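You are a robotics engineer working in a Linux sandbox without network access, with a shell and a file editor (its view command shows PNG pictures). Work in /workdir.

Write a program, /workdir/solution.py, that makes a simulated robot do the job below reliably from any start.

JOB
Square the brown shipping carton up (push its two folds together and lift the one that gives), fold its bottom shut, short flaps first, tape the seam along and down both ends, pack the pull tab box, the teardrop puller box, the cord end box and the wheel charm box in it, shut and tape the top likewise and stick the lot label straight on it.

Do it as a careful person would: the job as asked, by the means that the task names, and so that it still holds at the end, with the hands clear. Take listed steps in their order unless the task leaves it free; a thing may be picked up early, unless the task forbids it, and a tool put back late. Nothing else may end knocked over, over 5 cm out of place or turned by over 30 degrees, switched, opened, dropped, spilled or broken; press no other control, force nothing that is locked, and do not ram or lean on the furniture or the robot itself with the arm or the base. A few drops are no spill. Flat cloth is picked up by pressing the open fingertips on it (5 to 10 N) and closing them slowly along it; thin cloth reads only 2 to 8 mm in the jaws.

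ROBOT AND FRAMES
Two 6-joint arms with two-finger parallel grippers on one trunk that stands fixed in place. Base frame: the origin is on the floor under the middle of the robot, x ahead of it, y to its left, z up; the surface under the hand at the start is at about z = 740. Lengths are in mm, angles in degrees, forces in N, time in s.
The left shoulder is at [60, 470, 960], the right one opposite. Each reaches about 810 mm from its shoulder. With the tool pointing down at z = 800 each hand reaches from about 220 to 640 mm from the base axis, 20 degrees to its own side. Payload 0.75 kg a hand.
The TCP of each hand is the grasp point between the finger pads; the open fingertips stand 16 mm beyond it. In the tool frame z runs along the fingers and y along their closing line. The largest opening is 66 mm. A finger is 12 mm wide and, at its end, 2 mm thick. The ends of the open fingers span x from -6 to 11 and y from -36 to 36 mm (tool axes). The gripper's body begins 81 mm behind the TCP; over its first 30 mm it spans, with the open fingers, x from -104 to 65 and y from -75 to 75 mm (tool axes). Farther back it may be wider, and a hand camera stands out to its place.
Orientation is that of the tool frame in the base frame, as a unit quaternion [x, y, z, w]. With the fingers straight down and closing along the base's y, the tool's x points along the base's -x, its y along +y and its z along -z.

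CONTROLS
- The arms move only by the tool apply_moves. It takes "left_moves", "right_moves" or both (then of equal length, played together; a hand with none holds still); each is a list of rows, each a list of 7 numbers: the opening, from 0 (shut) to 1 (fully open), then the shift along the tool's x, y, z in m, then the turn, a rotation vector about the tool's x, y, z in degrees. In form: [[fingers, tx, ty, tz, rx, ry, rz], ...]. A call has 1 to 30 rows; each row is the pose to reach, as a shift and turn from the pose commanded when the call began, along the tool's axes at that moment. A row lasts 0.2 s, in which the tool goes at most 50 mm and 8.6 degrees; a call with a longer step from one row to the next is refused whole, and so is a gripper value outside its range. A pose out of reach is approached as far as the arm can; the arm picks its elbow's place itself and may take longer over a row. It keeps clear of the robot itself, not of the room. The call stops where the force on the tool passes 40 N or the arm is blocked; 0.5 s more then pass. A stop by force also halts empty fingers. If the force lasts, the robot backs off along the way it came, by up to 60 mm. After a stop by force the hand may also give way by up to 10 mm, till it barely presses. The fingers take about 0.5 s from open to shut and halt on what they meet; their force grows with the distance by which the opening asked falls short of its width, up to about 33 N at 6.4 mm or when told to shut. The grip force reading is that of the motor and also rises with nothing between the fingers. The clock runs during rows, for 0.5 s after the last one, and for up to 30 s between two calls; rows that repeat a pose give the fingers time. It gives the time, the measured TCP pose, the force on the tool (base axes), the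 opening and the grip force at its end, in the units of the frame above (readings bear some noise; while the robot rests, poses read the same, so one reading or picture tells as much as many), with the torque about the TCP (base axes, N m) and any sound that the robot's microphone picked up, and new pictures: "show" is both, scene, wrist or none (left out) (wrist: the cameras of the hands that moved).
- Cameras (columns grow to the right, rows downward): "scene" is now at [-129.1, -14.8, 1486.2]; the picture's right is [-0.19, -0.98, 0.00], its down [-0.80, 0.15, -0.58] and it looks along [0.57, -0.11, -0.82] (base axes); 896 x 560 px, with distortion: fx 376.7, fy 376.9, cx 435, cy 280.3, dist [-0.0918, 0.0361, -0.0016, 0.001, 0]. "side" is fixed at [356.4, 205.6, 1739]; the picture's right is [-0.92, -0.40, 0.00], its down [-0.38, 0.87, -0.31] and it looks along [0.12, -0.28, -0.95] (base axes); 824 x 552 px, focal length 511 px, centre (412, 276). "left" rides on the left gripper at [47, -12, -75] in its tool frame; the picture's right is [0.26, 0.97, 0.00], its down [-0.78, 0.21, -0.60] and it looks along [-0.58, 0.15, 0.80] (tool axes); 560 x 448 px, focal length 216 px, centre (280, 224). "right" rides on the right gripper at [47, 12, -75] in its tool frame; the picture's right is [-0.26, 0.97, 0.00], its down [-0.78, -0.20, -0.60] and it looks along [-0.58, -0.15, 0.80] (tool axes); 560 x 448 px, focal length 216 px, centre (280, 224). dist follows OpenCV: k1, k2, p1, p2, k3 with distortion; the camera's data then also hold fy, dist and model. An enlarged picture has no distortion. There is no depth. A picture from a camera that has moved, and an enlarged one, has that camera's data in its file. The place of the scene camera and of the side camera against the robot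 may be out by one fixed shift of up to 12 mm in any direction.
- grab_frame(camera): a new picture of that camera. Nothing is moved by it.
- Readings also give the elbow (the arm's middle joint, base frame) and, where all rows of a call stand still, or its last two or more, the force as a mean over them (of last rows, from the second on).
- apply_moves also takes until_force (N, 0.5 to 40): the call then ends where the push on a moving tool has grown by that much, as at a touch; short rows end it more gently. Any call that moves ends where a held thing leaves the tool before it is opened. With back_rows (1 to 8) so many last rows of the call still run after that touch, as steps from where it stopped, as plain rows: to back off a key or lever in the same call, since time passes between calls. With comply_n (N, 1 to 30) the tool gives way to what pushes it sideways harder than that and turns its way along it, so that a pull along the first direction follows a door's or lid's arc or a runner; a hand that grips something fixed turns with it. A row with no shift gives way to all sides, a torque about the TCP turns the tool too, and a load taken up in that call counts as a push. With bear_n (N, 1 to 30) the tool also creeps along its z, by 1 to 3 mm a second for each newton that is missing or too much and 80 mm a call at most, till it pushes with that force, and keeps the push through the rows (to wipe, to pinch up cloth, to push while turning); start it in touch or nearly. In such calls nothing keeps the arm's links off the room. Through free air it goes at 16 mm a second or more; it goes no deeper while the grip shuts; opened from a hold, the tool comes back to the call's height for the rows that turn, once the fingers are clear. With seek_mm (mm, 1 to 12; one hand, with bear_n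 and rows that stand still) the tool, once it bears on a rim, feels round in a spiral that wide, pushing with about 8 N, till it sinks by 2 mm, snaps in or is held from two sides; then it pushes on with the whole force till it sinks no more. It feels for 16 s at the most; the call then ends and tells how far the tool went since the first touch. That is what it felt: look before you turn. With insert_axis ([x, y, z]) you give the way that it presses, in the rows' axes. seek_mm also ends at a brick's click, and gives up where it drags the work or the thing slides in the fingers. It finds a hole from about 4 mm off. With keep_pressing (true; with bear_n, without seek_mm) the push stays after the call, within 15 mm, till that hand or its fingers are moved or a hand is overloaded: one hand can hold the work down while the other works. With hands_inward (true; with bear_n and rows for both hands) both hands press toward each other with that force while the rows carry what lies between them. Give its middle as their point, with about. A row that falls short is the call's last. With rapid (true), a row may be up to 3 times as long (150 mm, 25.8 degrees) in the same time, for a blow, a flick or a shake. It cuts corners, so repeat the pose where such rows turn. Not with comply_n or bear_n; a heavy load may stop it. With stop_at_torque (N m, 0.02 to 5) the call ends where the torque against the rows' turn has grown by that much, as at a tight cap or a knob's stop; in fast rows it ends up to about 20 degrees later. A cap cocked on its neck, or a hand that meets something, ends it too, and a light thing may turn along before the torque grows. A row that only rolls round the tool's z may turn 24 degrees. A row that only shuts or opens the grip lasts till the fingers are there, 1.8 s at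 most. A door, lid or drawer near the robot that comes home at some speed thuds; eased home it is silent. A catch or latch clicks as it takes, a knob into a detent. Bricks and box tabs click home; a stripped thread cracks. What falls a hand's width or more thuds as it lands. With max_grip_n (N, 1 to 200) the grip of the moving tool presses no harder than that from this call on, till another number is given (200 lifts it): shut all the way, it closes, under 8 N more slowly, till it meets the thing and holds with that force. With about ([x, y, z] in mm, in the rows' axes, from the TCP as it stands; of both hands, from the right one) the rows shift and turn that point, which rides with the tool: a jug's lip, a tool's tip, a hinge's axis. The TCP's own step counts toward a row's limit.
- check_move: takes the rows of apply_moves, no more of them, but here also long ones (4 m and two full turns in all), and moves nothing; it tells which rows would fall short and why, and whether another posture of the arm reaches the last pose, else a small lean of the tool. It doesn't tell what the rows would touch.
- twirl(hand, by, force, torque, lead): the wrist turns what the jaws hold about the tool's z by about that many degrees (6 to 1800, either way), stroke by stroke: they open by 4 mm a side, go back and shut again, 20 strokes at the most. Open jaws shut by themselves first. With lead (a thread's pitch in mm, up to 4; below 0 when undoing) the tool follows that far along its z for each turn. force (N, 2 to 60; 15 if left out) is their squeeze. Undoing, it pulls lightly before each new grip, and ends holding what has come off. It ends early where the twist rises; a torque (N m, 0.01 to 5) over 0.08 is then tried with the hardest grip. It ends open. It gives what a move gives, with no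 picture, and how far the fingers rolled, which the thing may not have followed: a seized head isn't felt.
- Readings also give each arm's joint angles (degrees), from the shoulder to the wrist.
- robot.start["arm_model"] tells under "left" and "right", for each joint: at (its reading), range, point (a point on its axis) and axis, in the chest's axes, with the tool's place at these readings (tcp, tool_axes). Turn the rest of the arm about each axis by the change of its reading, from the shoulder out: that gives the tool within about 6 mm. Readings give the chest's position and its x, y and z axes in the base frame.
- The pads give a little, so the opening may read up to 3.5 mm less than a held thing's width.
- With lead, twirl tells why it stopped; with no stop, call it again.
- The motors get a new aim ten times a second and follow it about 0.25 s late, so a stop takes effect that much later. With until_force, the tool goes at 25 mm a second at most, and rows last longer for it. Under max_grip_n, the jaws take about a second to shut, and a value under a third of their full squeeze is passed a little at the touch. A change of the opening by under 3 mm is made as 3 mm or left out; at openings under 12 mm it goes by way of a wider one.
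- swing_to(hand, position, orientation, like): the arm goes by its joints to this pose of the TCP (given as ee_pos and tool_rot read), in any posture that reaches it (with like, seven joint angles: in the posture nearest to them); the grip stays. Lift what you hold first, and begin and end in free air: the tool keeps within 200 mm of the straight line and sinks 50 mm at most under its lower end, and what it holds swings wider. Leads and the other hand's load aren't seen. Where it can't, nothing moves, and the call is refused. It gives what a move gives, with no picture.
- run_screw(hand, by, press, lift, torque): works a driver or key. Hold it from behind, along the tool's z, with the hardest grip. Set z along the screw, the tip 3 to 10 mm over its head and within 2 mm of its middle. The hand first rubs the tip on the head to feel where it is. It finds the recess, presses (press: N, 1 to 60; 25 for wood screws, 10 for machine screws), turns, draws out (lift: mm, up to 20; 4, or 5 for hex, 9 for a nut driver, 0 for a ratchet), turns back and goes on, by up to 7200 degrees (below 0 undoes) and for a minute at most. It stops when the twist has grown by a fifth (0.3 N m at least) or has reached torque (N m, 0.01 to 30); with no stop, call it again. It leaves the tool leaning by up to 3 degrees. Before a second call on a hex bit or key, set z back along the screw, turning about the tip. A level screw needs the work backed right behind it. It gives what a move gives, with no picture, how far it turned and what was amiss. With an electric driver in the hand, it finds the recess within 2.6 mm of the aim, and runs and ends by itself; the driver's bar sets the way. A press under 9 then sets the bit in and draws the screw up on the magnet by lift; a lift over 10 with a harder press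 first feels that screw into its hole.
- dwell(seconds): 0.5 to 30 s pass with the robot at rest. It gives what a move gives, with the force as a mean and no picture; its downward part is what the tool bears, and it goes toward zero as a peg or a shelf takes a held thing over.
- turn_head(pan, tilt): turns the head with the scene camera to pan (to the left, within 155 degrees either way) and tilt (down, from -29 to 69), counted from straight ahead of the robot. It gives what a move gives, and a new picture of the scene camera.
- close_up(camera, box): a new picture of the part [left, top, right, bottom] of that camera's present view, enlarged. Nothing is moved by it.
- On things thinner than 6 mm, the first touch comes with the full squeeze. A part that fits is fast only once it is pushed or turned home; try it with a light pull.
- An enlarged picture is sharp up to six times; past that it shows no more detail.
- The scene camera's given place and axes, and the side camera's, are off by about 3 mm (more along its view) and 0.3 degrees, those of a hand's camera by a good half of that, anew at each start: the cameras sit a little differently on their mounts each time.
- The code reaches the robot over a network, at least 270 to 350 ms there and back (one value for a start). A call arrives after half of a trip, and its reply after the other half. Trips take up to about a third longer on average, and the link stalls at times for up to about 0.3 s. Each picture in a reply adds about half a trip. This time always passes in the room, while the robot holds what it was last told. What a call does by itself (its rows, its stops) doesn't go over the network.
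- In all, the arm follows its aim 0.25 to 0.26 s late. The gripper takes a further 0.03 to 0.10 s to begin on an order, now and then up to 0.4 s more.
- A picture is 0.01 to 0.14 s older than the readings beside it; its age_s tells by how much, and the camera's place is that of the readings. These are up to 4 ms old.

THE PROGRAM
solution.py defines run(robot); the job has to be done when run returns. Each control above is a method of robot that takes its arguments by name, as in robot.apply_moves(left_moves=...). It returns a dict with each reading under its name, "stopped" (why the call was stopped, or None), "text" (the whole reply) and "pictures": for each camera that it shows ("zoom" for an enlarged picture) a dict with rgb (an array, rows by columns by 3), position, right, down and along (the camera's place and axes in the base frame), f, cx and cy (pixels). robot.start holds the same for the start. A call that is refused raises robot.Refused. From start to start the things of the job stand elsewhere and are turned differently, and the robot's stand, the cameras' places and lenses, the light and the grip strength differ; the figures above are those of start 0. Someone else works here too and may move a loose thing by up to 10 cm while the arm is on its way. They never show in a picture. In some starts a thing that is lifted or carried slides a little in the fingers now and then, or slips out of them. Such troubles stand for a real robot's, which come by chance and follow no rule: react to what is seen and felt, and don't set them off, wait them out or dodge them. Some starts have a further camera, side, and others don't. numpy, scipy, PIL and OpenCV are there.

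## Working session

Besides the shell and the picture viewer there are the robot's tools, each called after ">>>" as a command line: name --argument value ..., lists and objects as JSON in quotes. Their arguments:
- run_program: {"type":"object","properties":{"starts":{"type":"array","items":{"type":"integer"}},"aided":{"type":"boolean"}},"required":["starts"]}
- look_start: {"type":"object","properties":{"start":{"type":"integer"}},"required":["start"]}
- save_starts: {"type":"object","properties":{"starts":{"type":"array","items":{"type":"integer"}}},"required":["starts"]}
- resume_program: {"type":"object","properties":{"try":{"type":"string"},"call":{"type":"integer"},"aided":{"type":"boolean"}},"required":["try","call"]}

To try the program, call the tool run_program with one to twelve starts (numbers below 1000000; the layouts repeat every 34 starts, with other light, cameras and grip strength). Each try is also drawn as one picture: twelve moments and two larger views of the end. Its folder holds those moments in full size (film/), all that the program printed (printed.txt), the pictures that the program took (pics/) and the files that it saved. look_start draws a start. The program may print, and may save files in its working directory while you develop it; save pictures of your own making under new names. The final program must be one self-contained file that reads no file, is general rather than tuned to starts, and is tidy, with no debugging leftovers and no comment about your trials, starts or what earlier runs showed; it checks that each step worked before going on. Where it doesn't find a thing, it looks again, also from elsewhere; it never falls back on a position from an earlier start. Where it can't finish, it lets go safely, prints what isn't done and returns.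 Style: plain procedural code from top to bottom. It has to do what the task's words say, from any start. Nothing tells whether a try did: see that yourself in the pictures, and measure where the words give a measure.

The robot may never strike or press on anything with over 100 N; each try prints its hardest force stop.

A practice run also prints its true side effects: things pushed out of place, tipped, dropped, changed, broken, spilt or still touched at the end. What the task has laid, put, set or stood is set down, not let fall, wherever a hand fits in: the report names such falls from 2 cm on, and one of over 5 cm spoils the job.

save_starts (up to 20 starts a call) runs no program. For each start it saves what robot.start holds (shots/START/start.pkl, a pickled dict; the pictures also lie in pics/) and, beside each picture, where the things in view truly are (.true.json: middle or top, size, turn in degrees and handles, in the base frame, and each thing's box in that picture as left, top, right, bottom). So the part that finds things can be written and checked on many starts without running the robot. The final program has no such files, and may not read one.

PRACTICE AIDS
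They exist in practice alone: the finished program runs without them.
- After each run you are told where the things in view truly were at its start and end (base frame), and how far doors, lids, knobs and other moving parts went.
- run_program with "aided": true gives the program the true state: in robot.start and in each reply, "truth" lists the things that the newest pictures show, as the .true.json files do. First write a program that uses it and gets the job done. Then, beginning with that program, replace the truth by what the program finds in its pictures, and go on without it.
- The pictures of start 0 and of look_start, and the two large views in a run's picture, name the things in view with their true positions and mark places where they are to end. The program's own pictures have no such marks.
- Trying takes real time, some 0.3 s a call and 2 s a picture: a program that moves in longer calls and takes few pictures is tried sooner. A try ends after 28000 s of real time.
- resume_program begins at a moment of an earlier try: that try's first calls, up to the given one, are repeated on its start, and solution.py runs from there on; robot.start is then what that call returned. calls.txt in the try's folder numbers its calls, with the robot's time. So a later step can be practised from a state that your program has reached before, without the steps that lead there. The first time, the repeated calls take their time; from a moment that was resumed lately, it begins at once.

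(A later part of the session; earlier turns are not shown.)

```bash
cd /workdir; cat dev/prep.py
```

```text
# ---------------------------------------------------------------- making room

PLATE_FRONT, PLATE_TOP = 185, 846
HAND_BODY = np.vstack([block((-22, 30), (-75, 75), (-108, -81)), block([65], (-24, 24), (-95, -73)), block([-104], (-22, 22), (-140, -100))])
OPEN_FINGERS = np.vstack([block((-3 - .33 * d, 8 + .27 * d), (-35 - .35 * d, 35 + .35 * d), [16 - d]) for d in range(0, 80, 10)])
LIP_PLACES, HOOK_X, SQUARE = (0, 25, 50), -35, 85.5


def outline(pose, xs, ys):
    """A rectangle on the table, by its corners in order."""
    return at(pose, [(xs[0], ys[0], 0), (xs[1], ys[0], 0), (xs[1], ys[1], 0), (xs[0], ys[1], 0)])[:, :2]


def apart(a, b):
    """The gap between two such rectangles; below zero they overlap."""
    gaps_found = []
    for one, other in ((a, b), (b, a)):
        normal = (np.roll(one, -1, 0) - one)[:, ::-1] * [1, -1]
        normal /= np.linalg.norm(normal, axis=1, keepdims=True)
        gaps_found.append(((other @ normal.T).min(0) - (one * normal).sum(1)).max())
    return max(gaps_found)


def feeder_outline():
    return outline(seen['label'], (-58, 88), (-61, 61))


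def gun_outlines():
    return [outline(seen['tape gun'], *sides) for sides in (((-16, 92), (-30, 48)), ((-1, 77), (-45, 63)), ((-154, 0), (-31, -6)),
                                                           ((-35, 155), (-64, 25)))]


def hook(pose, angle, out=0):
    """Place and orientation for the right finger that holds the right fold up while the walls stand at that angle."""
    fold = vec(HOOK_X, -110 - 150 * cosd(angle) - 4 * sind(angle), 744 + 150 * sind(angle) - 4 * cosd(angle))
    under, slope = np.interp(angle, [2, 25], [4, 14]), max(angle, 54)
    return (at(pose, fold + under * vec(0, cosd(slope), -sind(slope)) - out * vec(0, sind(slope), cosd(slope))),
            rz(pose[2]) @ rx(np.interp(angle, [60, 150], [30, 50])) @ DOWN)


def lip_hold(pose, x, y, z):
    """Place and orientation for the shut left fingers, leaning back so that the upper layer can rise past them."""
    return at(pose, [x, y, z]), rz(pose[2]) @ ry(-48) @ rx(-8) @ rz(-82) @ DOWN


def far_things():
    """Points of whatever stands behind the flat carton, told by its sharp edges."""
    x, y = seen['label'][:2]
    view = look('scene', block((x, x + 200), (y - 550, y), [TABLE]), 0)
    dy, dx = np.gradient(overhead(view, cv2.GaussianBlur(np.log(view['light']), (0, 0), 1.5), (x + 230, y - 320, 0), TABLE, 220, 2), 2)
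    points = np.argwhere(np.hypot(dx, dy)[:, :90] > .025)[::5, ::-1] * 2.0 + [x + 10, y - 540]
    known = [outline(seen['flat carton'], (-140, 145), (-280, 130)), outline(seen['tape gun'], (-160, 240), (-140, 80))]
    return vec([(x + 200, y)] + [p for p in points if all(cv2.pointPolygonTest(k.astype(np.float32), tuple(p), False) < 0 for k in known)])


def room_round(pose, ys):
    """The gap between the carton, reaching that far to its right and left, and the other things."""
    beyond = (site['behind'] - pose[:2]) @ rz(pose[2])[:2, :2]
    return min(np.maximum(beyond[:, 0] - 122, beyond[:, 1] - ys[1] - 30).min(),
               *[apart(outline(pose, (-122, 122), ys), thing) for thing in site['things']])


def lip_room(pose, y):
    return min(hand_room('left', *lip_hold(pose, -129, y, 746)), hand_room('left', *lip_hold(pose, -112, y, 744)))


def squaring_room(pose):
    """The least room, in mm, that the arms, the table and the other things leave for squaring the carton at a pose."""
    return min(max(lip_room(pose, y) - y / 5 for y in LIP_PLACES), room_round(pose, (-262, 198)),
               555 - np.linalg.norm(at(pose, [HOOK_X, -170, 1000]) - arm['right']['shoulder']),
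               at(pose, [(-125, -265, 0), (HOOK_X - 30, -373, 0)])[:, 0].min() - PLATE_FRONT,
               at(pose, [(-140, 50, 0), (-125, 0, 0), (HOOK_X - 10, -275, 0)])[:, 0].min() - site['front'],
               *[apart(outline(pose, (HOOK_X - 25, HOOK_X + 25), (-360, -260)), thing) for thing in site['things']])


def squaring_pose():
    """A pose with room for squaring, near to where the flat carton lies."""
    def merit(pose):
        return min(squaring_room(pose), 15) - np.linalg.norm((pose - seen['flat carton']) * [1, 1, 3]) / 30

    best = max([seen['flat carton'], *block(range(400, 540, 20), range(-280, 0, 20), range(-36, 10, 9))], key=merit)
    for step in (10, 5):
        best = max(best + block(*[(-step, 0, step)] * 3) * [1, 1, .45], key=merit)
    return best


def drag_flat_carton(goal):
    """Slides the flat carton to the goal under the right fingertips, which twist the farther the more they slip on it."""
    def press(place, z, push=(0, 0, 0)):
        return to(at(place, [0, -120, z]), rz(between(pose[2], place[2], twist)) @ DOWN, 1, push)

    def fits(pose, slack):
        return squaring_room(pose) > min(squaring_room(goal), 12) - slack

    def path(detour):
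        middle = (pose + goal) / 2 + detour * [1, 1, (goal - pose)[2] / 100]
        return [between(a, b, f) for a, b in ((pose, middle), (middle, goal)) for f in (1 / 3, 2 / 3, 1)]

    arm['right']['contact'] = TIP
    pose, twist = find('flat carton'), 1
    for _ in range(6):
        if fits(pose, 5):
            return
        way = path(max(block(*[range(-60, 61, 30)] * 3), key=lambda detour: sum(
            min(room_round(p, (-260, 110)), 6) for p in path(detour)) - np.linalg.norm(detour) / 20))
        go('right', via('right', *press(pose, 860)[:3]))
        if moved(pose, find('flat carton')) > 6:
            pose = seen['flat carton']
            continue
        go('right', press(pose, 765), step=25)
        go('right', [press(pose, 749), press(pose, 749, -5 * UP), to()], step=5)
        pulls = [3 * unit(at(b, [0, -120, 0]) - at(a, [0, -120, 0]) + UP) - 5 * UP for a, b in zip([pose] + way, way)]
        go('right', [press(p, 749, pull) for p, pull in zip(way, pulls)] + [to(), to(), to(push=-2 * UP)], step=8, turn=2.5)
        go('right', [press(goal, 753), press(goal, 765), press(goal, 900)], step=25)
        seen['flat carton'] = goal
        flat_report('dragged', goal)
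        was, pose = pose, find('flat carton')
        turned = (pose[2] - was[2]) / (goal[2] - was[2]) if abs(goal[2] - was[2]) > 5 else 1
        twist = min(twist / np.clip(turned, .4, 1.5), 4, 80 / max(abs(goal[2] - pose[2]), 1))
    require(fits(pose, 15), 'the flat carton could not be slid to a free place')


def survey():
    """Finds the things, moves the gun aside, and chooses where on the table to work."""
    site['front'], site['left'] = table_edges()
    for name in ('label', *BOXES):
        find(name)
    site['gun'] = find('tape gun')
    if site['gun'][1] > -505:
        attempt(move_gun, vec(site['gun'][0], -535, site['gun'][2]))
    site.update(things=gun_outlines() + [feeder_outline()], behind=far_things())
    site['squaring'], ahead = squaring_pose(), np.clip(site['front'] - 305, 0, 20)
    site.update(standing=vec(385 + ahead, -45, 0), taping=vec(378 + ahead, -98 + ahead / 2, 21),
                packing=vec(min(375 + ahead, seen['label'][0] - 192), 50, -2),
                work=[outline((0, 0, 0), (0, 900), (-400, 150)), outline((0, 0, 0), (0, 500), (-400, 228)),
                      outline(site['squaring'], (-130, 130), (0, 200))])
    note('site', site['squaring'], seen['flat carton'], site['front'], site['left'])


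# ---------------------------------------------------------------- boxes

HEMMED_IN = 500


def box_outline(pose):
    return outline(pose, (-45, 45), (-26, 26))


def box_grip(pose, floor, lean, low, tilt=0):
    """Place and orientation of fingertips that hold a box that low, leaning along it, with the box rocked on an edge by tilt."""
    edge = 26 * np.sign(tilt)
    return (at(pose, vec(0, -edge, floor) + rx(tilt) @ [15 - (lean - 20) * .8, edge, low]),
            rz(pose[2]) @ rx(tilt) @ ry(-lean) @ DOWN)


def hand_room(h, p, R):
    """The room, in mm, that a fingertip pose leaves to the robot's base plate and to the end of the arm's easy reach."""
    body = (HAND_BODY - TIP) @ R.T + p
    return min(np.maximum(body[:, 0] - PLATE_FRONT, body[:, 2] - PLATE_TOP).min(),
               570 - np.linalg.norm(p - 216 * R[:, 2] - arm[h]['shoulder']))


def strain(h, p, R):
    """How awkward a pose of the fingertips is for the arm; under 100 it is easy."""
    cramped = 8 * max(0, 10 - hand_room(h, p, R))
    if cramped > 300:
        return 1000
    p = p - R @ TIP
    q, miss = inverse(h, p, R, posture(h, p, R))
    return (cramped + 50 * miss + abs(q[5]) / 2 + abs(q[3]) / 4 + 5 * max(0, 30 - q[4])
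            + 10 * max(0, abs(q[3]) - 150, abs(q[5]) - 150))


def finger_room(name, p, R, out):
    """The gap that the open fingers leave to the other boxes and the feeder on their way to a grip, which ends against out."""
    way = [p, p + 18 * out] + [p + between(36 * out, -85 * R[:, 2], f) for f in (0, .25, .5, .75)]
    points = np.vstack([(OPEN_FINGERS - TIP) @ R.T + place for place in way])
    solids = [(seen[other], (45, 26, TABLE + BOX_HEIGHT)) for other in BOXES if other != name and other in seen]
    solids += [(seen['label'], (58, 39, LABEL_LEVEL + 2)), (shifted(seen['label'], 24, 0), (64, 61, LABEL_LEVEL + 2))]
    return min((np.abs((points - at(pose, [0, 0, 0])) @ rz(pose[2])) - reach).max(1).min() for pose, reach in solids)


def grip_place(pose, lean, low, tilt):
    """Place and orientation of the fingertips for picking a box off the table, and the direction that they come from."""
    p, R = box_grip(pose, TABLE, lean, low, tilt)
    return p + .45 * tilt * rz(pose[2])[:, 1], R, rz(pose[2]) @ rx(tilt) @ UP


def easiest_grip(name, pose, leans=(20,), tilts=(0,)):
    """How awkward the best grip on a box is, and that grip: the box's pose (maybe turned by half), lean and tilt."""
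    grips = []
    for way in (pose, pose + [0, 0, 180]):
        for lean, tilt, _ in block(leans, tilts, [0]):
            room = min(finger_room(name, *grip_place(way, lean, 10, tilt)), apart(box_outline(pose), feeder_outline()) + 3)
            cost = HEMMED_IN if room < 2 else strain('left', *box_grip(way, TABLE + 10, lean, 10, tilt)) + 12 * max(0, 7 - room)
            grips.append((cost + lean - 20 + 2.5 * abs(tilt), way, lean, tilt))
    return min(grips, key=lambda grip: grip[0])


def take_box(name, low, height, leans=(20,), tilts=(0,)):
    """Picks a box up by its long sides and lifts it by that height."""
    a = arm['left']
    a['contact'] = TIP
    grip = []

    def place_over(pose):
        cost, *grip[:] = easiest_grip(name, pose, leans, tilts)
        require(cost < HEMMED_IN, f'there is no room to grip the {name}')
        p, R = box_grip(grip[0], TABLE, grip[1], 10, grip[2])
        return p - 85 * R[:, 2], R

    pose = hover(name, 'left', place_over)
    was, lean, tilt = grip
    box_report('hover', name, was, pose)
    pose = vec(*pose[:2], was[2] + upper_side(pose[2] - was[2]))
    p, R, out = grip_place(pose, lean, low, tilt)
    go('left', to(p + (46 - low) * out, R))
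    settle('left')
    go('left', [to(p)] + SHUT_JAWS + [to(), to()], step=10, max_grip_n=14)
    if not 46 < a['width'] < 56 + abs(tilt) / 4:
        raise Trouble(f'the {name} was not gripped')
    a['holds'] = name
    go('left', [to(p + 15 * UP), to(p + height * UP)], step=20)
    box_report('lifted', name)


def put_box(pose, floor, clear, lean, low, tilt=0):
    """Sets the held box down there, from that height; tilted, it lands on one edge and rocks flat."""
    p, R = box_grip(pose, floor, lean, low, tilt)
    above, out = vec(p[0], p[1], clear), rz(pose[2]) @ rx(tilt) @ UP
    go('left', via('left', above, R))
    settle('left')
    box_report('above', arm['left']['holds'])
    go('left', [to(p + 18 * UP)], step=15)
    go('left', [to(p + UP), to()], step=5)
    arm['left']['holds'] = None
    go('left', [to(p + 2 * UP, g=.92), to(), to(), to(p + 25 * out), to(above + 9 * (out - UP))], step=20)
    go('left', to(g=1), max_grip_n=200)


def parking_room(pose, zones):
    return min(apart(box_outline(pose), zone) for zone in zones)


def neighbours(name):
    return [box_outline(seen[other]) for other in BOXES if other != name and other in seen] + [feeder_outline()]


def slide_box(name):
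    """Slides a box that the open fingers can't get round to a freer place, under the shut fingertips."""
    def press(pose, z):
        outward = unit(np.r_[pose[:2] - arm['left']['shoulder'][:2], 0])
        return vec(*pose[:2], TABLE + BOX_HEIGHT + z), leaning(outward, 22, np.cross(UP, outward))

    def merit(place):
        passing = min(parking_room(between(pose, place, f), others) for f in (.2, .4, .6, .8, 1))
        on_table = min(place[0] - max(site['front'] + 30, 280), site['left'] - 40 - place[1])
        return (min(parking_room(place, neighbours(name)), 35) + min(on_table, 0) - moved(pose, place) / 8
                - 100 * (passing < min(parking_room(pose, others), 5) - 1))

    arm['left']['contact'] = TIP
    pose = hover(name, 'left', lambda pose: (press(pose, 75)[0] - 20 * press(pose, 0)[1][:, 2], press(pose, 0)[1]))
    others = neighbours(name) + [outline(carton['pose'], (-80, 80), (-116, 116)) if carton else outline(seen['flat carton'], (-121, 121), (-261, 111))]
    place = max(pose + block(range(-70, 71, 10), range(-70, 71, 10), [0]), key=merit)
    pull = 2 * unit(np.r_[(place - pose)[:2], 1]) - 4 * UP
    go('left', [to(*press(pose, 55), 0), to(), to(), to(*press(pose, 12))], step=15)
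    settle('left')
    go('left', [to(*press(pose, 0)), to(push=-4 * UP), to(), to(press(place, 0)[0], push=pull), to(), to(push=SLACK), to(press(place, 15)[0])], step=5)
    go('left', to(press(place, 90)[0]))
    seen[name] = place
    box_report('slid', name, place)


def park_box(name):
    """Sees to it that a box stands on the left, clear of the work and easy to grip."""
    pose, leans, tilts = find(name), (20, 35), (0, -10, 10, -20, 20)
    if parking_room(pose, site['work']) > 0 and easiest_grip(name, pose)[0] < 170:
        return
    if easiest_grip(name, pose, leans, tilts)[0] >= HEMMED_IN:
        slide_box(name)
        pose = find(name)
    lean = easiest_grip(name, pose, leans, tilts)[2]
    for place in sorted(block(range(290, 620, 6), range(200, 480, 10), [90]), key=lambda place: place[0] + abs(place[1] - 290) / 3):
        corners = box_outline(place)
        if (corners[:, 0].min() > site['front'] + 5 and corners[:, 1].max() < site['left'] - 5 and parking_room(place, site['work']) > 5
                and parking_room(place, neighbours(name)) > 24 and easiest_grip(name, place, [lean])[0] < 150):
            break
    else:
        raise Trouble(f'there is no place for the {name}')
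    passing = min(apart(outline(between(pose, place, f), (-50, 50), (-50, 50)), feeder_outline()) for f in (0, .2, .4, .6, .8))
    height = 62 if passing > 15 else 98
    take_box(name, 10, height, [lean], tilts)
    put_box(easiest_grip(name, place, [lean])[1], TABLE, TABLE + 12 + height, lean, 10)
    seen[name] = place
    box_report('parked', name, place)
    go('left', to(vec(*aim('left')[:2], 860)))
    require(parking_room(find(name, 'left'), site['work']) > -5, f'the {name} is still in the way')


def park_boxes():
    """Parks the boxes, the freest and farthest left first."""
    waiting = list(BOXES)
    while waiting:
        name = max(waiting, key=lambda name: min(finger_room(name, *grip_place(seen[name], 20, 10, 0)), 8) + seen[name][1] / 100)
        attempt(park_box, name)
        waiting.remove(name)
    rest('left')


# ---------------------------------------------------------------- squaring

def tube(shape):
    """The opened carton on its side: shape is its pose and the angle of its end walls."""
    base = block((-120, 120), np.array([-1, 1]) * (111 + 3 * sind(shape[3])), [741])
    return [at(shape, np.vstack([base, base + [0, -150 * cosd(shape[3]), 4 + 152 * sind(shape[3])]]))]


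def follow_tube():
    """Looks again at the lying carton, flat or opened, and gives its pose."""
    if seen['tube'][3] > 10:
        seen['tube'] = see_carton(tube, [15, 15, 8, 15], seen['tube'])
    else:
        pose = glance('flat carton', 'scene', seen['tube'][:3])
        require(pose is not None, 'the flat carton is not where it was')
        seen['tube'] = np.r_[pose, 2]
    return seen['tube'][:3]


def hold_lip(pose, y):
    """Presses the left fingers on the narrow lip by which the carton's lower layer stands out."""
    go('left', to(*lip_hold(pose, -129, y + 15, 762)), step=20)
    go('left', to(*lip_hold(pose, -129, y + 15, 750)), step=5)
    require(feel({'left': -UP}, hold=2), 'the table was not felt')
    table, lift, ahead = point('left')[2], 6.5, rz(pose[2])[:, 0]
    for _ in range(4):
        go('left', [to(*lip_hold(pose, -129, y + 15, table + lift + 9), push=SLACK), to(), to(g=0), to(), to(*lip_hold(pose, -128, y, table + lift)), to()], step=5)
        settle('left')
        go('left', [to(*lip_hold(pose, -116, y, table + lift)), to(*lip_hold(pose, -113, y, table + lift - 3))], step=3)
        note('lip in', y, point('left')[2] - table)
        feel({'left': unit(.35 * ahead - UP)}, hold=5)
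        height = point('left')[2] - table
        note('lip', table, lift, height)
        if 2 < height < 6:
            go('left', [to(push=2 * ahead - 10 * UP), to()])
            if lag('left')[2] < 3:
                return
        lift += -2 if height > 6 else 1
        leave_lip(ahead)
        pose = follow_tube()
    raise Trouble('the lip of the carton was not felt')


def leave_lip(ahead):
    """Lifts the left fingers off the card; only then does it part them, in case the card's edge has got between them."""
    lip = point('left')
    go('left', [to(lip, push=SLACK), to(), to(lip + 12 * UP), to()], step=5)
    go('left', [to(g=.25), to(), to(), to(lip + 13 * UP - 12 * ahead), to(lip + 22 * UP - 14 * ahead)], step=5)


def hold_flap(pose, y):
    """Presses the left fingers on the lower flap, which the opened carton has laid bare."""
    go('left', [to(*lip_hold(pose, -130, y, 764)), to(*lip_hold(pose, -115, y, 757))], step=15)
    settle('left')
    require(feel({'left': -UP}, hold=5), "the carton's flap was not felt")
    go('left', [to(push=-9 * UP), to()])


def square_carton():
    """Holds the left fold's side down, pushes the right fold toward it and lifts that until the carton stays square."""
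    if 'tube' in seen:
        rest(*HANDS)
        seen['tube'] = see_carton(tube, [30, 30, 15, 15], *[np.r_[seen['tube'][:3], angle] for angle in (3, 30, 55, 80)])
        seen['flat carton'] = seen['tube'][:3]
        if seen['tube'][3] > SQUARE:
            return
    if 'tube' not in seen or seen['tube'][3] <= 10:
        drag_flat_carton(site['squaring'])
        seen['tube'] = np.r_[seen['flat carton'], 2]
    arm['left']['contact'], arm['right']['contact'] = vec(6, 2, 16), vec(2.5, -33, 16)
    pose, angle = seen['tube'][:3], seen['tube'][3]
    y = max(LIP_PLACES, key=lambda y: min(lip_room(pose, y), 18) - y / 8)
    fold, R = hook(pose, angle)
    beside = -22 * rz(pose[2])[:, 1]
    move(via('left', *lip_hold(pose, -135, y + 40, 850), 0), via('right', fold + beside + 105 * UP, R, 1))
    require(moved(pose, follow_tube()) < (15 if angle > 10 else 6), 'the carton was moved')
    (hold_lip if angle < 25 else hold_flap)(pose, y)
    pose, low, seat = follow_tube() if angle <= 10 else pose, 0, point('left')[2]
    ahead, across, _ = rz(pose[2]).T

    def sweep(start, end, push):
        angles = np.linspace(start, end, int(abs(end - start) / 5.5) + 2)
        go('right', [to(hook(pose, a)[0] + low, hook(pose, a)[1], push=push * across) for a in angles], step=10)

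    if angle > 10:
        go('right', to(hook(pose, angle)[0] + beside), step=15)
    else:
        go('right', [to(at(pose, [HOOK_X, -272, 765]))], step=20)
        go('right', [to(at(pose, [HOOK_X, -272, 750]))], step=5)
        feel({'right': -UP}, hold=2)
        low, angle = (point('right')[2] - TABLE) * UP, 45
        go('right', to(hook(pose, 2, -1)[0] + low, push=1.5 * across), step=3)
        sweep(5, 40, 1)
        flat_report('40')
        seen['tube'][3] = 40
        follow_tube()
        if seen['tube'][3] < 28:
            sweep(35, 5, 0)
            raise Trouble('the carton did not open')
    for _ in range(5):
        sweep(angle, 110, 1)
        note('seat', point('left')[2] - seat)
        if point('left')[2] > seat - 2:
            go('right', [to(hook(pose, a)[0] + low, hook(pose, a)[1], push=1.5 * across - down * UP)
                         for a, down in ((116, 1), (122, 2), (128, 4), (134, 7))] + [to()] * 10, step=10)
            flat_report('top')
            sweep(130, 110, 0)
        sweep(105, 70, 0)
        flat_report('rest')
        seen['tube'][3], angle = 86, 70
        pose = follow_tube()
        note('seat', point('left')[2] - seat)
        require(seen['tube'][3] < 100, 'the carton caught on the hand')
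        if seen['tube'][3] > SQUARE:
            break
        require(point('left')[2] > seat - 2, 'the left fingers slipped off the carton')
    else:
        raise Trouble('the carton does not stay square')
    leave_lip(ahead)
    move([to(lip_hold(pose, -150, y + 60, 900)[0])],
         [to(aim('right') - 25 * across + 25 * UP), to(aim('right') - 60 * across + 100 * UP)])
    rest('left')
    flat_report('left')


def stand_carton_up(goal):
    """Pinches the upper flap of the carton's bottom and stands the carton on its head at the goal."""
    def pinch(Q, middle, bend=0, back=0):
        R = ry(bend) @ axes([cosd(30), sind(30), 0], -UP)
        return middle + Q @ ([-46, 0, 76.5] + ry(bend) @ [-62, 0, 0] - back * R[:, 2]), Q @ R

    a = arm['right']
    a['contact'] = PAD
    shape = seen['tube'] = see_carton(tube, [40, 40, 20, 5], seen['tube'])
    lying, middle = rz(shape[2]), at(shape, [0, -75 * cosd(shape[3]), 818])
    p, R = pinch(lying, middle, 15, 45)
    go('right', via('right', p + 60 * UP, R, .8) + [to(p - 4 * UP)])
    if moved(shape, see_carton(tube, [30, 30, 15, 5], shape)) > 12:
        raise Trouble('the carton was moved')
    go('right', [to(pinch(lying, middle, 15)[0] - 8 * UP), to(g=.4), to(*pinch(lying, middle, 15), 0), to(), to(), to()], step=15)
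    if a['width'] < .8:
        raise Trouble("the carton's flap was not gripped")
    a['holds'] = 'carton'
    go('right', to(*pinch(lying, middle + 25 * UP, 5)), step=10)
    upright, halfway = rz(goal[2]) @ ry(90), vec(goal[0], middle[1], 862)
    turn = rotvec(upright @ lying.T)
    go('right', [to(*pinch(rot(turn * f) @ lying, between(middle, halfway, f) + (10 + 40 * sind(162 * f)) * UP)) for f in (.25, .5, .75, 1)]
       + [to(*pinch(upright, vec(*goal[:2], 880)))], step=25, turn=5)
    go('right', [to(*pinch(upright, vec(*goal[:2], 859))), to()], step=6)
    a['holds'] = None
    go('right', [to(g=.6), to(), to(), to(aim('right') - 55 * a['R'][:, 2])], step=15)
    stand_at(goal)
    carton.update(top=BOTTOM, bent={})
    rest('right')
    locate()
```

```bash
cd /workdir; sed -n 1,320p dev/steps.py
```

```text
# ---------------------------------------------------------------- folding

HALF_LENGTH = 114
FLAPS = {'left': ((-70.5, 70.5), (108, 112)), 'right': ((-70.5, 70.5), (-112, -108)),
         'near': ((-77.5, -73.5), (-107.5, 107.5)), 'far': ((73.5, 77.5), (-107.5, 107.5))}
BOTTOM, TOP = 909, 836
TIP = vec(2.5, 0, 16)
PAD = vec(2.5, 0, 6)
SLACK = np.zeros(3)
SHUT_JAWS = [to(g=0), to(), to(), to()]
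carton = {}


def stand_at(pose):
    """Notes where the carton stands: s runs along its seam to the left, c across it away from the robot."""
    c, s, _ = rz(pose[2]).T
    carton.update(pose=vec(pose), centre=vec(pose[0], pose[1], 0), yaw=pose[2], s=s, c=c)
    return s, c


def standing(shape):
    """The standing carton and its upright flaps: shape is its pose and the angle by which it is out of square."""
    top = carton['top']
    body = np.vstack([block((-77.5, 77.5), (-107.5, 107.5), (741, top - 1)), block((-70.5, 70.5), (-112, 112), (741, top - 1)),
                      block((-77.5, 77.5), (-111, 111), (top - 92, top - 4))])
    parts = [body] + [block(*FLAPS[name], (top - 4, top + 72)) for name in FLAPS if name not in carton['bent']]
    return [at(shape, part + np.outer(part[:, 0], [0, sind(shape[3]), 0])) for part in parts]


def locate():
    """Looks where the standing carton is now."""
    directions = stand_at(see_carton(standing, [40, 40, 15, 4], np.r_[carton['pose'], 0])[:3])
    return directions


def on(s, c, z):
    return carton['centre'] + s * carton['s'] + c * carton['c'] + z * UP


def leaning(toward, by, closing):
    """Tool orientation for fingers that point down and, by that angle, toward a level direction."""
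    return axes(toward * sind(by) - UP * cosd(by), closing)


def short_flap_arc(end, hinge, angle, off=0):
    """The place for a fingertip that pushes a short flap (end: 1 left, -1 right) which stands at that angle."""
    r = 62 - angle / 6
    return on(end * (111 - r * sind(angle) + (7 + off) * cosd(angle)), 0, hinge + r * cosd(angle) + (7 + off) * sind(angle))


def pinch_flap(name, pinch):
    """Pinches a flap with the right hand, trying also to either side of where it should stand. Gives its angle."""
    for angle in (carton['bent'].get(name, 0) + off for off in (0, 25, -25)):
        go('right', [to(*pinch(angle, 45), .65), to(*pinch(angle, 20)), to(*pinch(angle))] + SHUT_JAWS)
        if arm['right']['width'] > .8:
            return angle
        go('right', [to(g=.65), to(), to(*pinch(angle, 45))])
    raise Trouble(f'the {name} flap was not gripped')


def bend_right_flap(goal):
    """Bends the right flap in a pinch, which does not shear the carton, and draws the carton to the goal by it."""
    def pinch(angle, back=0):
        Q, R = rot(-carton['c'] * angle), leaning(carton['c'], 25, carton['s'])
        return on(-111, -10, carton['top'] - 6) + Q @ (67 * UP - back * R[:, 2]), Q @ R

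    arm['right']['contact'] = PAD
    go('right', via('right', *pinch(0, 55), .65))
    locate()
    go('right', [to(*pinch(a)) for a in [*range(pinch_flap('right', pinch) + 8, 40, 8), 40, 32, 24]], turn=4)
    was, way, carton['bent']['right'] = carton['pose'], [], 15
    for f in (.25, .5, .75, 1):
        stand_at(between(was, goal, f))
        way.append(to(*pinch(22)))
    go('right', way + [to(), to(g=.35), to(), to(*pinch(22, 45))], step=15, turn=4)
    check('creased')


def fold_short_flaps():
    """Creases the right flap until it stays down, and leaves the left hand holding the left one down."""
    s, c, hinge, bent = carton['s'], carton['c'], carton['top'] - 6, carton['bent']
    arm['right']['contact'] = arm['left']['contact'] = TIP
    move(via('left', on(175, 0, hinge + 70), leaning(-s, 28, c), 1), via('right', on(-150, 0, hinge + 120), leaning(s, 50, -c), 1))
    s, c = locate()
    if bent['right'] < 50:
        move([to(on(135, 0, hinge - 5)), to(on(120, 0, hinge - 5))],
             [to(short_flap_arc(-1, hinge, 10, 25)), to(short_flap_arc(-1, hinge, 18, 4))], step=20)
        pushes = [(a, 3 * cosd(a) * s) for a in (30, 45, 60, 75, 90)]
        move([to(push=-f / 2) for a, f in pushes],
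             [to(short_flap_arc(-1, hinge, a), push=f - 4 * sind(a) * UP) for a, f in pushes] + [to()], step=8)
        check('pushed')
        move([to(push=SLACK), to(aim('left') + 15 * s)], [to(short_flap_arc(-1, hinge, 70, 10), push=SLACK), to(on(-100, 0, hinge + 85))])
        bent['right'] = 50
    move([to(g=0), to(short_flap_arc(1, hinge, 0, 10) + 20 * c)], [to(on(-100, 0, hinge + 85)), to(R=leaning(c, 10, s))])
    for along in (-100, -106, -94):
        s, c = locate()
        go('right', to(on(along, 0, hinge + 60)))
        settle('right', within=2)
        go('right', [to(on(along, 0, hinge + 20)), to(on(along + 3, 0, hinge - 23)), to()], step=12)
        note('straddle', lag('right'))
        if lag('right')[2] > -14:
            break
        go('right', [to(on(along, 0, hinge + 20)), to(on(along, 0, hinge + 85))], step=20)
    else:
        raise Trouble('the right flap could not be creased')
    go('right', [to(on(-109, 0, hinge - 23), g=14 / 66), to(), to()], step=12)
    check('straddled')
    go('right', [to(g=.5), to(on(-88, 0, hinge - 20), g=.8)], step=8)
    pushes = [(a, 4 * cosd(a) * s) for a in (0, 15, 30, 45, 60, 75, 92)]
    move([to(short_flap_arc(1, hinge, a) + 20 * c, push=-f - 3 * sind(a) * UP) for a, f in pushes] + [to()],
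         [to(push=f) for a, f in pushes], step=8)
    check('left pushed')
    bent['left'] = 50
    require(np.linalg.norm(lag('left')) < 20, 'the left flap did not fold')
    go('right', [to(on(-92, 0, hinge - 20), g=1, push=SLACK), to(), to(on(-92, 0, hinge + 95))], step=20)
    check('shorts')


def gapes():
    """Tells whether the hole between the short flaps shows, as it does unless the long ones lie flat."""
    if DRY: return False
    far, near = (vec([on(s, side * c, carton['top']) for s in range(-32, -4, 3) for c in range(10, 52, 3)]) for side in (1, -1))
    view = look('scene', np.vstack([far, near]))
    dark = sample(view, view['light'], far) < .6 * np.median(sample(view, view['light'], near))
    note('gapes', 100 * np.median(sample(view, view['light'], far)) / np.median(sample(view, view['light'], near)), 100 * sample(view, hue(view, 'card'), far).mean())
    return np.mean(dark | ~sample(view, hue(view, 'card'), far)) > .4


def hold_shut():
    """Presses both long flaps flat under the left fingertips."""
    top = carton['top']
    if not arm['left']['push'].any():
        s, c = locate()
        arm['left']['contact'] = TIP
        go('left', to(vec(*aim('left')[:2], max(aim('left')[2], top + 85))))
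        go('left', via('left', on(75, 0, top + 85), leaning(-s, 28, c), 1) + [to(on(75, 0, top + 28), push=-4 * UP)], step=20)
    go('left', [to(on(75, 0, top + 16), g=.7, push=-8 * UP), to(on(75, 0, top + 4), g=.5, push=-15 * UP), to()], step=5)
    check('shut')
    locate()
    require(abs(point('left')[2] - top - 2) < 11 and not gapes(), 'the flaps do not lie flat')


def fold_long_flaps():
    """Creases the long flaps in a pinch and hands one after the other over to the left fingers, which hold them shut."""
    hinge, bent = carton['top'] - 2, carton['bent']
    arm['right']['contact'], arm['left']['contact'] = PAD, TIP

    def pinch(side, angle, back=0):
        Q, R = rot(-side * carton['s'] * angle), leaning(carton['s'], 58, side * carton['c'])
        return on(-94, side * 75.5, hinge) + Q @ (63 * UP - back * R[:, 2]), Q @ R

    def slide_off(place):
        go('right', [to(*place, .35), to(), to(place[0] - 42 * s + 8 * UP)], step=15)

    near, far = partial(pinch, -1), partial(pinch, 1)
    go('right', via('right', on(-150, -76, hinge + 125), near(0)[1], .65))
    s, c = locate()
    go('right', [to(*near(a)) for a in [*range(pinch_flap('near', near) + 8, 48, 8), 48]], turn=4)
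    check('near 48')
    require(np.linalg.norm(lag('right')) < 18, 'the near flap did not fold')
    bent['near'] = 42
    off_flap = [to(on(100, 20, hinge + 28), push=SLACK), to(on(165, 0, hinge + 85))]
    go('left', off_flap if arm['left']['push'].any() else via('left', on(165, 0, hinge + 85), leaning(-s, 28, c), 0))
    go('right', [to(*near(a)) for a in (56, 64, 72, 76)], turn=4.5)
    go('left', [to(on(80, -32, hinge + 70), leaning(-s, 28, c)), to(on(75, -32, hinge + 22), push=-2 * UP), to()], step=15)
    check('near 76')
    slide_off(near(68))
    check('near off')
    go('left', [to(on(75, -30, hinge + 6), push=-11 * UP), to(), to(push=-8 * UP)], step=5)
    check('near')
    go('right', via('right', on(-145, 60, hinge + 110), far(0)[1], .65))
    s, c = locate()
    go('right', [to(*far(a)) for a in [*range(pinch_flap('far', far) + 8, 72, 8), 72]], turn=4)
    check('far')
    bent['far'] = 42
    require(np.linalg.norm(lag('right')) < 18, 'the far flap did not fold')
    go('left', [to(on(75, -34, hinge + 22), push=SLACK), to(on(75, -38, hinge + 45)), to(on(75, -30, hinge + 68))], step=12)
    check('lifted')
    go('left', [to(on(75, -16, hinge + 68), g=1), to(), to(), to(on(75, -9, hinge + 46)), to(on(75, 0, hinge + 28), push=-4 * UP)], step=12)
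    check('both')
    slide_off(far(62))
    go('right', to(aim('right') - 55 * s + 42 * UP))
    check('out')
    hold_shut()


def shut_flaps(goal):
    """Folds the flaps that are still to be folded, the short ones first."""
    if 'right' not in carton['bent']:
        bend_right_flap(goal)
    if 'near' not in carton['bent']:
        fold_short_flaps()
    fold_long_flaps()


# ---------------------------------------------------------------- taping

GRIP_ON_GUN, ROLLER_ON_GUN = vec(-40, -18.3, 774), vec(141.5, -50.5, 769)
GUN_RIM = disc(37.5, 9, 53.5, [TABLE])
MIDDLE = vec(2.5, 0, 0)
gun = {}


def in_hand(points, slip):
    """Points of the gun in the right tool's frame, when the gun has slipped by this shift and turn in the jaws."""
    return (points - GRIP_ON_GUN) @ DOWN @ rot(slip[3:]).T + MIDDLE + slip[:3]


def see_gun_in_hand():
    """Looks how the gun has slipped in the right hand, and gives the distance by which that moves its roller."""
    a = arm['right']

    def parts_at(slip):
        return [in_hand(part, slip) @ a['facing'].T + a['at'] for part in (GUN_HUB, GUN_HANDLE)]

    guesses = [vec(0, 0, 0, 0, pivot, 0) for pivot in (-10, 0, 12, 24, 36)]
    view = look('right', parts_at(np.zeros(6))[0], 90)
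    view['light'][cover(view, [block((-150, -25), (27, 120), (-24, -14)) @ a['facing'].T + a['at']])] = 0
    edge = rim(view, hue(view, 'pink'), [part for guess in guesses for part in parts_at(guess)])
    require(len(edge) > 60, 'the tape gun is not in the hand as it should be')
    found = [fit(lambda x: gaps(view, edge, parts_at(x)), guess, [6, .7, 2, 1, 20, 1]) for guess in guesses]
    gun['slip'] = max(found, key=lambda slip: (abs(slip[4]) < 50) * np.sum(np.abs(gaps(view, edge, parts_at(slip))) < 1.5))
    noteview('gun', view, hue(view, 'pink'), parts_at(gun['slip']), gun['slip'], np.mean(np.abs(gaps(view, edge, parts_at(gun['slip']))) < 1.5))
    gun_report()
    return np.linalg.norm(in_hand(ROLLER_ON_GUN, gun['slip']) - in_hand(ROLLER_ON_GUN, np.zeros(6)))


def gun_leaning(by):
    """Tool orientation in which the gun's handle leads along the seam, raised by that angle."""
    return axes(carton['c'], UP * cosd(by) - carton['s'] * sind(by)) @ rot(gun['slip'][3:]).T


def grip_gun():
    """Grips the gun's handle next to the roll and gives the gun's pose."""
    a = arm['right']
    a['contact'], gun['slip'] = MIDDLE, np.zeros(6)
    pose = hover('tape gun', 'right', lambda pose: (at(pose, GRIP_ON_GUN) + 70 * UP, rz(pose[2]) @ DOWN))
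    grip = at(pose, GRIP_ON_GUN)
    go('right', to(grip + 28 * UP, rz(pose[2]) @ DOWN))
    settle('right')
    go('right', [to(grip)] + SHUT_JAWS, step=10)
    if not 18 < a['width'] < 26:
        raise Trouble('the tape gun was not gripped')
    a.update(holds='tape gun', load=2.6, load_at=vec(-70, 25, 0))
    return pose


def gun_raised(pose, f, lift=0):
    """The way point at which the gun from that pose is rolled onto its rim, f of the way to where it can be lifted."""
    turn = rz(between(pose[2], 30, f)) @ rx(-62 * f)
    height = TABLE + lift - ((GUN_RIM - GRIP_ON_GUN) @ turn.T)[:, 2].min()
    return to(vec(*between(at(pose, GRIP_ON_GUN)[:2], (385, -490), f), height), turn @ DOWN @ rot(gun['slip'][3:]).T)


def gun_aloft():
    return to(vec(450, -420, 1020), rz(75) @ ry(45) @ rx(-78) @ DOWN)


def gun_over(x):
    """The way point at which the hand carries the gun over the seam, clear of the carton."""
    return to(on(x, 0, carton['top'] + 222), axes(carton['c'] + .08 * UP, UP * cosd(66) - carton['s'] * sind(66)), push=SLACK)


def move_gun(place):
    """Moves the gun to that place, barely off the table, unless it lies there already."""
    if moved(find('tape gun'), place) > 25:
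        pose = grip_gun()
        go('right', [gun_raised(pose, 0, 12), gun_raised(place, 0, 12)], step=15)
        put_gun_down(place)
        rest('right')
        require(moved(find('tape gun'), place) < 25, 'the tape gun is not in its place')


def take_gun():
    """Flat, the gun would pivot in the jaws; so it is rolled onto its rim before it is lifted."""
    pose = grip_gun()
    go('right', [gun_raised(pose, f) for f in np.linspace(.125, 1, 8)], step=15, turn=4)
    gun_report()
    go('right', [gun_raised(pose, 1, 60), gun_aloft()], step=20, turn=5)
    require(see_gun_in_hand() < 35, 'the tape gun slipped in the hand')


def put_gun_down(pose):
    a = arm['right']
    a['contact'] = MIDDLE
    if aim('right')[2] > 900:
        x = (aim('right') - carton['centre']) @ carton['s']
        if x > -250:
            go('right', [gun_over(min(x, 200)), gun_over(-172)], step=25, turn=5)
        go('right', gun_aloft(), step=25, turn=5)
        see_gun_in_hand()
        a['contact'] = in_hand(GRIP_ON_GUN, gun['slip'])
        go('right', gun_raised(pose, 1, 60), step=25, turn=5)
    if a['R'][2, 2] > -.8:
        go('right', [gun_raised(pose, f) for f in np.linspace(1, .125, 8)], step=12, turn=4)
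    go('right', [gun_raised(pose, 0), to()], step=8, turn=4)
    a.update(holds=None, load=0.0)
    go('right', [to(), to(g=.8), to(), to(), to(aim('right') + 60 * UP), to(aim('right') + 180 * UP)])
    seen['tape gun'] = pose


def pry(angle):
    """Reckons with the gun as turned by that angle between the jaws, which a push across it pries apart."""
    gun['slip'][5] = angle
    arm['right']['contact'] = in_hand(ROLLER_ON_GUN, gun['slip'])


def tape_wall(end, lean, heights):
    """Rolls along an end wall (1 left, -1 right), turning the hand toward it until the roller presses hard enough."""
    way, stuck = -end * carton['s'], False
    for z in heights:
        for _ in range(9):
            go('right', [to(on(end * 123, 0, carton['top'] + z), gun_leaning(lean), push=5.5 * way), to()], step=5, turn=2.5)
            stuck |= heard('rip')
            require(np.linalg.norm(lag('right')) < 35, 'the tape gun was held up')
            missing = -lag('right') @ way / give('right', way) - (.3 if z == heights[0] else 1.1)
            note(f'wall{z}', '   F', 5.5 + lag('right') @ way / give('right', way), 'w', arm['right']['width'], 'pry', gun['slip'][5])
            if missing < 0 or arm['right']['width'] > 27.5:
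```

```bash
cd /workdir; sed -n 320,620p dev/steps.py; cat dev/m2.py
```

```text
            if missing < 0 or arm['right']['width'] > 27.5:
                break
            pry(gun['slip'][5] + end * np.clip(4 * missing, 2, 5))
    require(stuck, 'the tape did not stick on an end wall')


def tape_seam():
    """Rolls one strip up the right end, along the seam and down the left end, and cuts it."""
    s, c = locate()
    top = carton['top']

    def roll(x, lean, force):
        return to(on(x, 0, top + 12), gun_leaning(lean), push=force * (.12 * s - UP))

    go('right', gun_over(-172), step=25, turn=5)
    require(see_gun_in_hand() < 45, 'the tape gun slipped in the hand')
    pry(0)
    go('right', [to(on(-152, 0, top - 25), gun_leaning(92)), to(on(-140, 0, top - 54))], step=20)
    settle('right')
    check('gun')
    move(to(push=-3 * s - 15 * UP), to(on(-126, 0, top - 50)), step=5)
    tape_wall(-1, 92, (-46, -30, -14, 2))
    pry(0)
    move(to(push=-15 * UP), [to(on(-124, 0, top + 14), gun_leaning(92), push=SLACK), to(on(-108, 0, top + 21)), to(on(-98, 0, top + 18))], step=5, turn=3)
    check('over')
    go('right', [to(on(-96, 0, top + 12)), roll(-92, 90, 5.5), to()], step=5)
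    check('edge')
    go('right', roll(0, 90, 5.5), step=10)
    require(heard('rip'), 'the tape did not stick on the seam')
    away = unit(.62 * s + .78 * c)
    go('left', [to(push=SLACK), to(on(85, 15, top + 30)), to(on(66, 58, top + 30), leaning(-away, 50, np.cross(away, UP)), .45),
                to(on(62, 55, top + 4)), to(push=-12 * UP)], step=15)
    check('half')
    for x, lean, force in ((60, 62, 5), (92, 46, 4.7), (112, 44, 4.5), (132, 44, 2)):
        go('right', roll(x, lean, force), step=8, turn=4)
        check(f's{x}')
        require(np.linalg.norm(lag('right')) < 30, 'the tape gun was held up')
    go('right', [to(on(138, 0, top + 6), gun_leaning(42), push=SLACK), to(on(136, 0, top - 8), gun_leaning(36))], step=5)
    check('beyond')
    move(to(push=3 * s - 12 * UP), to(on(126, 0, top - 10)), step=2)
    tape_wall(1, 34, (-12, -30, -52))
    for lean in (45, 52, 58, 65, 72):
        go('right', [to(R=gun_leaning(lean)), to()], turn=3)
        if heard('snap'):
            break
    pry(0)
    move(to(push=-12 * UP), [to(on(126, 0, top - 52), gun_leaning(lean), push=SLACK), to(on(150, 0, top - 35), gun_leaning(65)),
                            to(on(150, -10, top + 50), gun_leaning(75))], step=15, turn=4)
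    go('left', [to(push=SLACK), to(aim('left') + 40 * UP + 30 * away), to(on(200, 150, top + 100))])
    check('taped')


def tape_up(home):
    """Tapes the shut carton where both arms reach, sets the gun down at home and looks at the seam."""
    off = carton['pose'] - site['taping']
    astray = np.linalg.norm(off[:2]) > 16 or abs(off[2]) > 3.5
    if astray or np.linalg.norm(aim('left') - on(75, 0, carton['top'])) > 30:
        let_go(['left'])
        rest(*HANDS)
        if astray:
            shift_carton(site['taping'])
            rest('right')
        hold_shut()
    take_gun()
    tape_seam()
    put_gun_down(home)
    rest(*HANDS)
    locate()
    if not DRY: snap('scene', f"taped{carton['top']}", on(0, 0, carton['top']), 400)
    require(taped_share(carton['top']) > .95, 'the tape does not cover the seam')
    look_at_ends()


def taped_share(top):
    """The share of a seam at that height that shows tape."""
    if DRY: return 1
    seam = vec([on(x, y, top) for x in range(-102, 103, 4) for y in (-8, 8)])
    view = look('scene', seam)
    note('seam', 100 * sample(view, hue(view, 'orange'), seam).mean())
    return sample(view, hue(view, 'orange'), seam).mean()


def look_at_ends():
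    """Looks with both hands' cameras whether the tape goes down the end walls."""
    top = carton['top']
    move(*[gaze(h, on(end * 235, -10, top + 85), on(end * 114, 0, top - 25)) for h, end in zip(HANDS, (1, -1))])
    for h, end in zip(HANDS, (1, -1)):
        if DRY: continue
        view = look(h, vec([on(end * 114, y, top - z) for y in (-70, 70) for z in (0, 90)]), 10)
        view['truth'] = dict(pose=carton['pose'], top=top, end=end)  # dbg
        keepview(f'end{top}{h[0]}{int(latest["time"])}', view)
    rest(*HANDS)


# ---------------------------------------------------------------- carrying the carton

def clasp(pose, z, roll, gap=0, squeeze=0):
    """Way points at which the open fingertips of both hands point at the carton's end walls."""
    s, c = stand_at(pose)
    lean = 90 - 12 * cosd(roll)
    return [to(on(end * (HALF_LENGTH + gap), 0, z), rot(-s * roll) @ leaning(-end * s, lean, -end * c), 1, -end * squeeze * s)
            for end in (1, -1)]


def both(legs, **options):
    return move(*map(list, zip(*legs)), **options)


def take_carton(z, roll, squeeze):
    locate()
    pose = carton['pose']
    for h in HANDS:
        arm[h]['contact'] = TIP
    move(*[via(h, *way[:3]) for h, way in zip(HANDS, clasp(pose, 970, roll, 50))])
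    both([clasp(pose, z + 30, roll, 25), clasp(pose, z, roll, 14)])
    settle(*HANDS, within=2, tries=2)
    both([clasp(pose, z, roll, 1)] + [clasp(pose, z, roll, 1, squeeze)] * 2, step=6)
    check('clasped')
    return pose


def leave_carton(pose, z, roll, squeeze):
    both([clasp(pose, z - 4, roll, 1, squeeze)] * 2, step=5)
    check('down')
    both([clasp(pose, z - 2, roll, 1), clasp(pose, z + 2, roll, 15)], step=6)
    both([clasp(pose, z + 40, roll, 30), clasp(pose, 980, roll, 50)])


def turn_over(goal):
    """Lifts the carton between both hands, rolls it half a turn and sets it down at the goal."""
    start = take_carton(828, -15, 5)
    both([clasp(start, 880, -15, 1, 5)] + [clasp(between(start, goal, f), 900, -15, 1, 5) for f in (1 / 3, 2 / 3, 1)], step=15, turn=4)
    check('lifted')
    both([clasp(goal, 900, roll, 1, 5) for roll in (30, 75, 120, 165)], turn=6)
    check('rolled')
    both([clasp(goal, 835, 165, 1, 5)], step=12)
    leave_carton(goal, 821, 165, 5)
    rest(*HANDS)
    locate()
    require(taped_share(BOTTOM) < .5, 'the carton was not turned over')
    carton.update(top=TOP, bent={})
    locate()


def shift_carton(goal):
    """Carries the standing carton to the goal, barely off the table."""
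    z = 821 if carton['top'] == TOP else 840
    start = take_carton(z, 160, 7)
    both([clasp(between(start, goal, f), z + 8, 160, 1, 7) for f in (0, 1 / 3, 2 / 3, 1)], step=12, turn=3)
    leave_carton(goal, z, 160, 7)
    locate()


# ---------------------------------------------------------------- packing and labelling

# For each box in turn: its place along the seam, the level that it stands on, and the tilt that keeps the hand off the flaps.
PACKING = (70, 748, 22), (0, 744, 0), (70, 782, 22), (0, 778, 0)


def in_carton(name):
    """Looks into the carton with the left hand's camera for a box."""
    arm['left']['contact'] = TIP
    go('left', to(vec(*aim('left')[:2], max(aim('left')[2], 955))))
    go('left', via('left', on(25, -45, 965), rz(carton['yaw']) @ ry(-20) @ DOWN, 1) + [to()])
    inside = at(carton['pose'], block((-72, 72), (-107, 107), (TABLE + 8, TOP)))
    view = look('left', inside, 0)
    keepview('packed' + name[0], view)
    if BOXES[name]:
        return (hue(view, BOXES[name]) & cover(view, [inside])).sum() > 600 * (view['f'] / 280) ** 2
    return any(spot_rectangle(view, (90, 52), z, carton['pose'], 80, range(0, 180, 4)) is not None for z in (816, 780))


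def pack_box(name, s, floor, tilt):
    if name not in seen and in_carton(name):
        return
    park_box(name)
    take_box(name, 20, 195)
    del seen[name]
    locate()
    place = shifted(carton['pose'], 0, s)
    put_box(place, floor, 955, 20, 20, tilt)
    box_report('packed', name, place)
    require(in_carton(name), f'the {name} is not in the carton')


def label_grip(ahead):
    return axes(ahead * cosd(24) - UP * sind(24), -UP)


def take_label():
    """Pinches the label's free end and peels it off the feeder."""
    def grip(pose, back, up):
        return at(pose, [-51 - back, 0, LABEL_LEVEL + up]), label_grip(rz(pose[2])[:, 0])

    arm['left']['contact'] = PAD
    pose = hover('label', 'left', lambda pose: grip(pose, 76, 70), .6)
    go('left', to(*grip(pose, 41, 10)))
    settle('left')
    go('left', to(*grip(pose, 0, 0)), step=8)
    settle('left')
    go('left', SHUT_JAWS)
    arm['left']['holds'] = 'label'
    go('left', [to(*grip(pose, back, up)) for back, up in ((0, 10), (15, 25), (30, 50), (50, 90), (50, 120))], step=6)
    label_report('peeled')


def stick_label():
    """Lays the label along the far flap, free end first, and dabs it down."""
    s, c = locate()
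    arm['right']['contact'] = TIP
    move(via('left', on(40, 32, TOP + 95), label_grip(-s)), via('right', on(-130, 10, TOP + 110), leaning(s, 35, -c), .7))
    settle('left')
    label_report('above')
    go('left', [to(on(x, 32, TOP + z)) for x, z in ((31, 72), (33, 60), (37, 45), (41, 30), (44, 18), (46, 12), (46, 12))], step=5)
    label_report('laid')

    def dab(x):
        go('right', [to(on(x, 32, TOP + 14), push=SLACK), to(on(x, 32, TOP + 1)), to(push=-5 * UP), to(), to(push=SLACK), to(on(x, 32, TOP + 14))], step=7)

    go('right', to(on(-48, 32, TOP + 40)))
    dab(-46)
    go('right', [to(on(-20, 32, TOP + 14)), to(on(-20, 32, TOP + 1)), to(push=-5 * UP), to()], step=7)
    arm['left']['holds'] = None
    go('left', [to(aim('left') + 4 * UP, g=.2), to(), to(), to(aim('left') + 40 * s + 8 * UP)], step=5)
    go('left', to(on(200, 80, TOP + 100)))
    go('right', [to(push=SLACK), to(aim('right') + 14 * UP)], step=7)
    for x in (3, 26, 48):
        dab(x)
    label_report('stuck')
    rest(*HANDS)


def label_carton():
    """Moves the carton where the feeder leaves room, labels it and looks at the label."""
    if apart(outline(carton['pose'], (-78, 78), (-114, 114)), outline(seen['label'], (-200, -50), (-72, 0))) < 0:
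        shift_carton(vec(site['taping'][0], min(seen['label'][1] - 198, -110), 6))
        rest('right')
    take_label()
    stick_label()
    locate()
    if DRY: return
    place = shifted(carton['pose'], 32, 0) + [0, 0, 90]
    found = spot_rectangle(look('scene', square(place, 110), 50), (114, 76), TOP, place, 30, place[2] + np.arange(-20, 21, 4))
    note('label', place, found)
    require(found is not None, 'the label is not on the carton')
    require(abs(found[2] - place[2]) < 6, 'the label is not straight')


# ---------------------------------------------------------------- the job

def let_go(hands):
    """Sets down what these hands hold, ends their pushing, and draws them back and up."""
    for h in hands:
        a = arm[h]
        try:
            if a['holds'] == 'tape gun':
                put_gun_down(seen['tape gun'])
            elif a['holds']:
                feel({h: -UP}, reach=250)
        except (Trouble, bot.Refused) as trouble:
            print(f'The {a["holds"]} could not be set down gently, as {trouble}.')
        a.update(holds=None, load=0.0)
    for _ in range(3):
        ways = {}
        for h in hands:
            a = arm[h]
            back = aim(h) - 45 * a['R'][:, 2] + 10 * UP
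            opening = min(1, a['width'] / 66 + .2) if a['width'] > .5 else None
            ways[h] = [to(push=SLACK), to(), to(g=opening), to(), to(), to(back), to(vec(*back[:2], max(back[2], 1000)))]
            if aim(h)[2] > 1000:
                ways[h] = ways[h][:5]
        try:
            move(**ways, step=20, max_grip_n=200)
            break
        except (Trouble, bot.Refused) as trouble:
            print(f'The hands were held up, as {trouble}.')
    for h in hands:
        restart(h)


def attempt(step, *arguments, hands=HANDS, tries=3):
    """Runs a step; where it goes wrong, these hands let go and it is run again."""
    for left in reversed(range(tries)):
        try:
            return step(*arguments)
        except (Trouble, bot.Refused) as trouble:
            if not left:
                raise
            print(f'Trying again, as {trouble}.')
            let_go(hands)


def job(robot):
    if 'STATES' in globals():
        resume(robot)
    else:
        MEM.update(side='side' in robot.start['pictures'], aided='truth' in robot.start)
        start_arms(robot)
        for h in HANDS:
            mount_eye(h, robot.start['pictures'][h])
            restart(h)
        rest(*HANDS)
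        if not DRY:
            mount_eye('scene', bot.turn_head(pan=-7, tilt=52)['pictures']['scene'])
            calibrate()
        survey()
    if stage('park'):
        park_boxes()
    if stage('square'):
        attempt(square_carton)
    if stage('stand'):
        attempt(stand_carton_up, site['standing'])
    for end, top in (('b', BOTTOM), ('t', TOP)):
        if top == TOP:
            if stage('flip'):
                attempt(turn_over, site['packing'])
            for name, place in zip(BOXES, PACKING):
                if stage('pack' + name[0]):
                    attempt(pack_box, name, *place)
            if stage('shift'):
                attempt(shift_carton, site['taping'])
        if stage('short' + end):
            attempt(shut_flaps, site['taping'] + (top == BOTTOM) * vec(4, -12, 1.5))
        if stage('gun' + end):
            attempt(tape_up, site['gun'] if top == TOP else seen['tape gun'], hands=['right'])
    if stage('home'):
        attempt(move_gun, site['gun'])
    if stage('label'):
        attempt(label_carton)
    if not DRY: snap('scene', 'end', on(0, 0, TOP), 400)
    note('ALL DONE')


def run(robot):
    try:
        job(robot)
    except Done:
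        pass
    except Exception as trouble:
        import traceback
        builtins.print('TROUBLE', str(trouble)[:90], [f'{f.name}:{f.lineno}' for f in traceback.extract_tb(trouble.__traceback__)][2:6])
        print('TROUBLE', repr(trouble), [f'{f.name}:{f.lineno}' for f in traceback.extract_tb(trouble.__traceback__)])
        if DRY: raise
```

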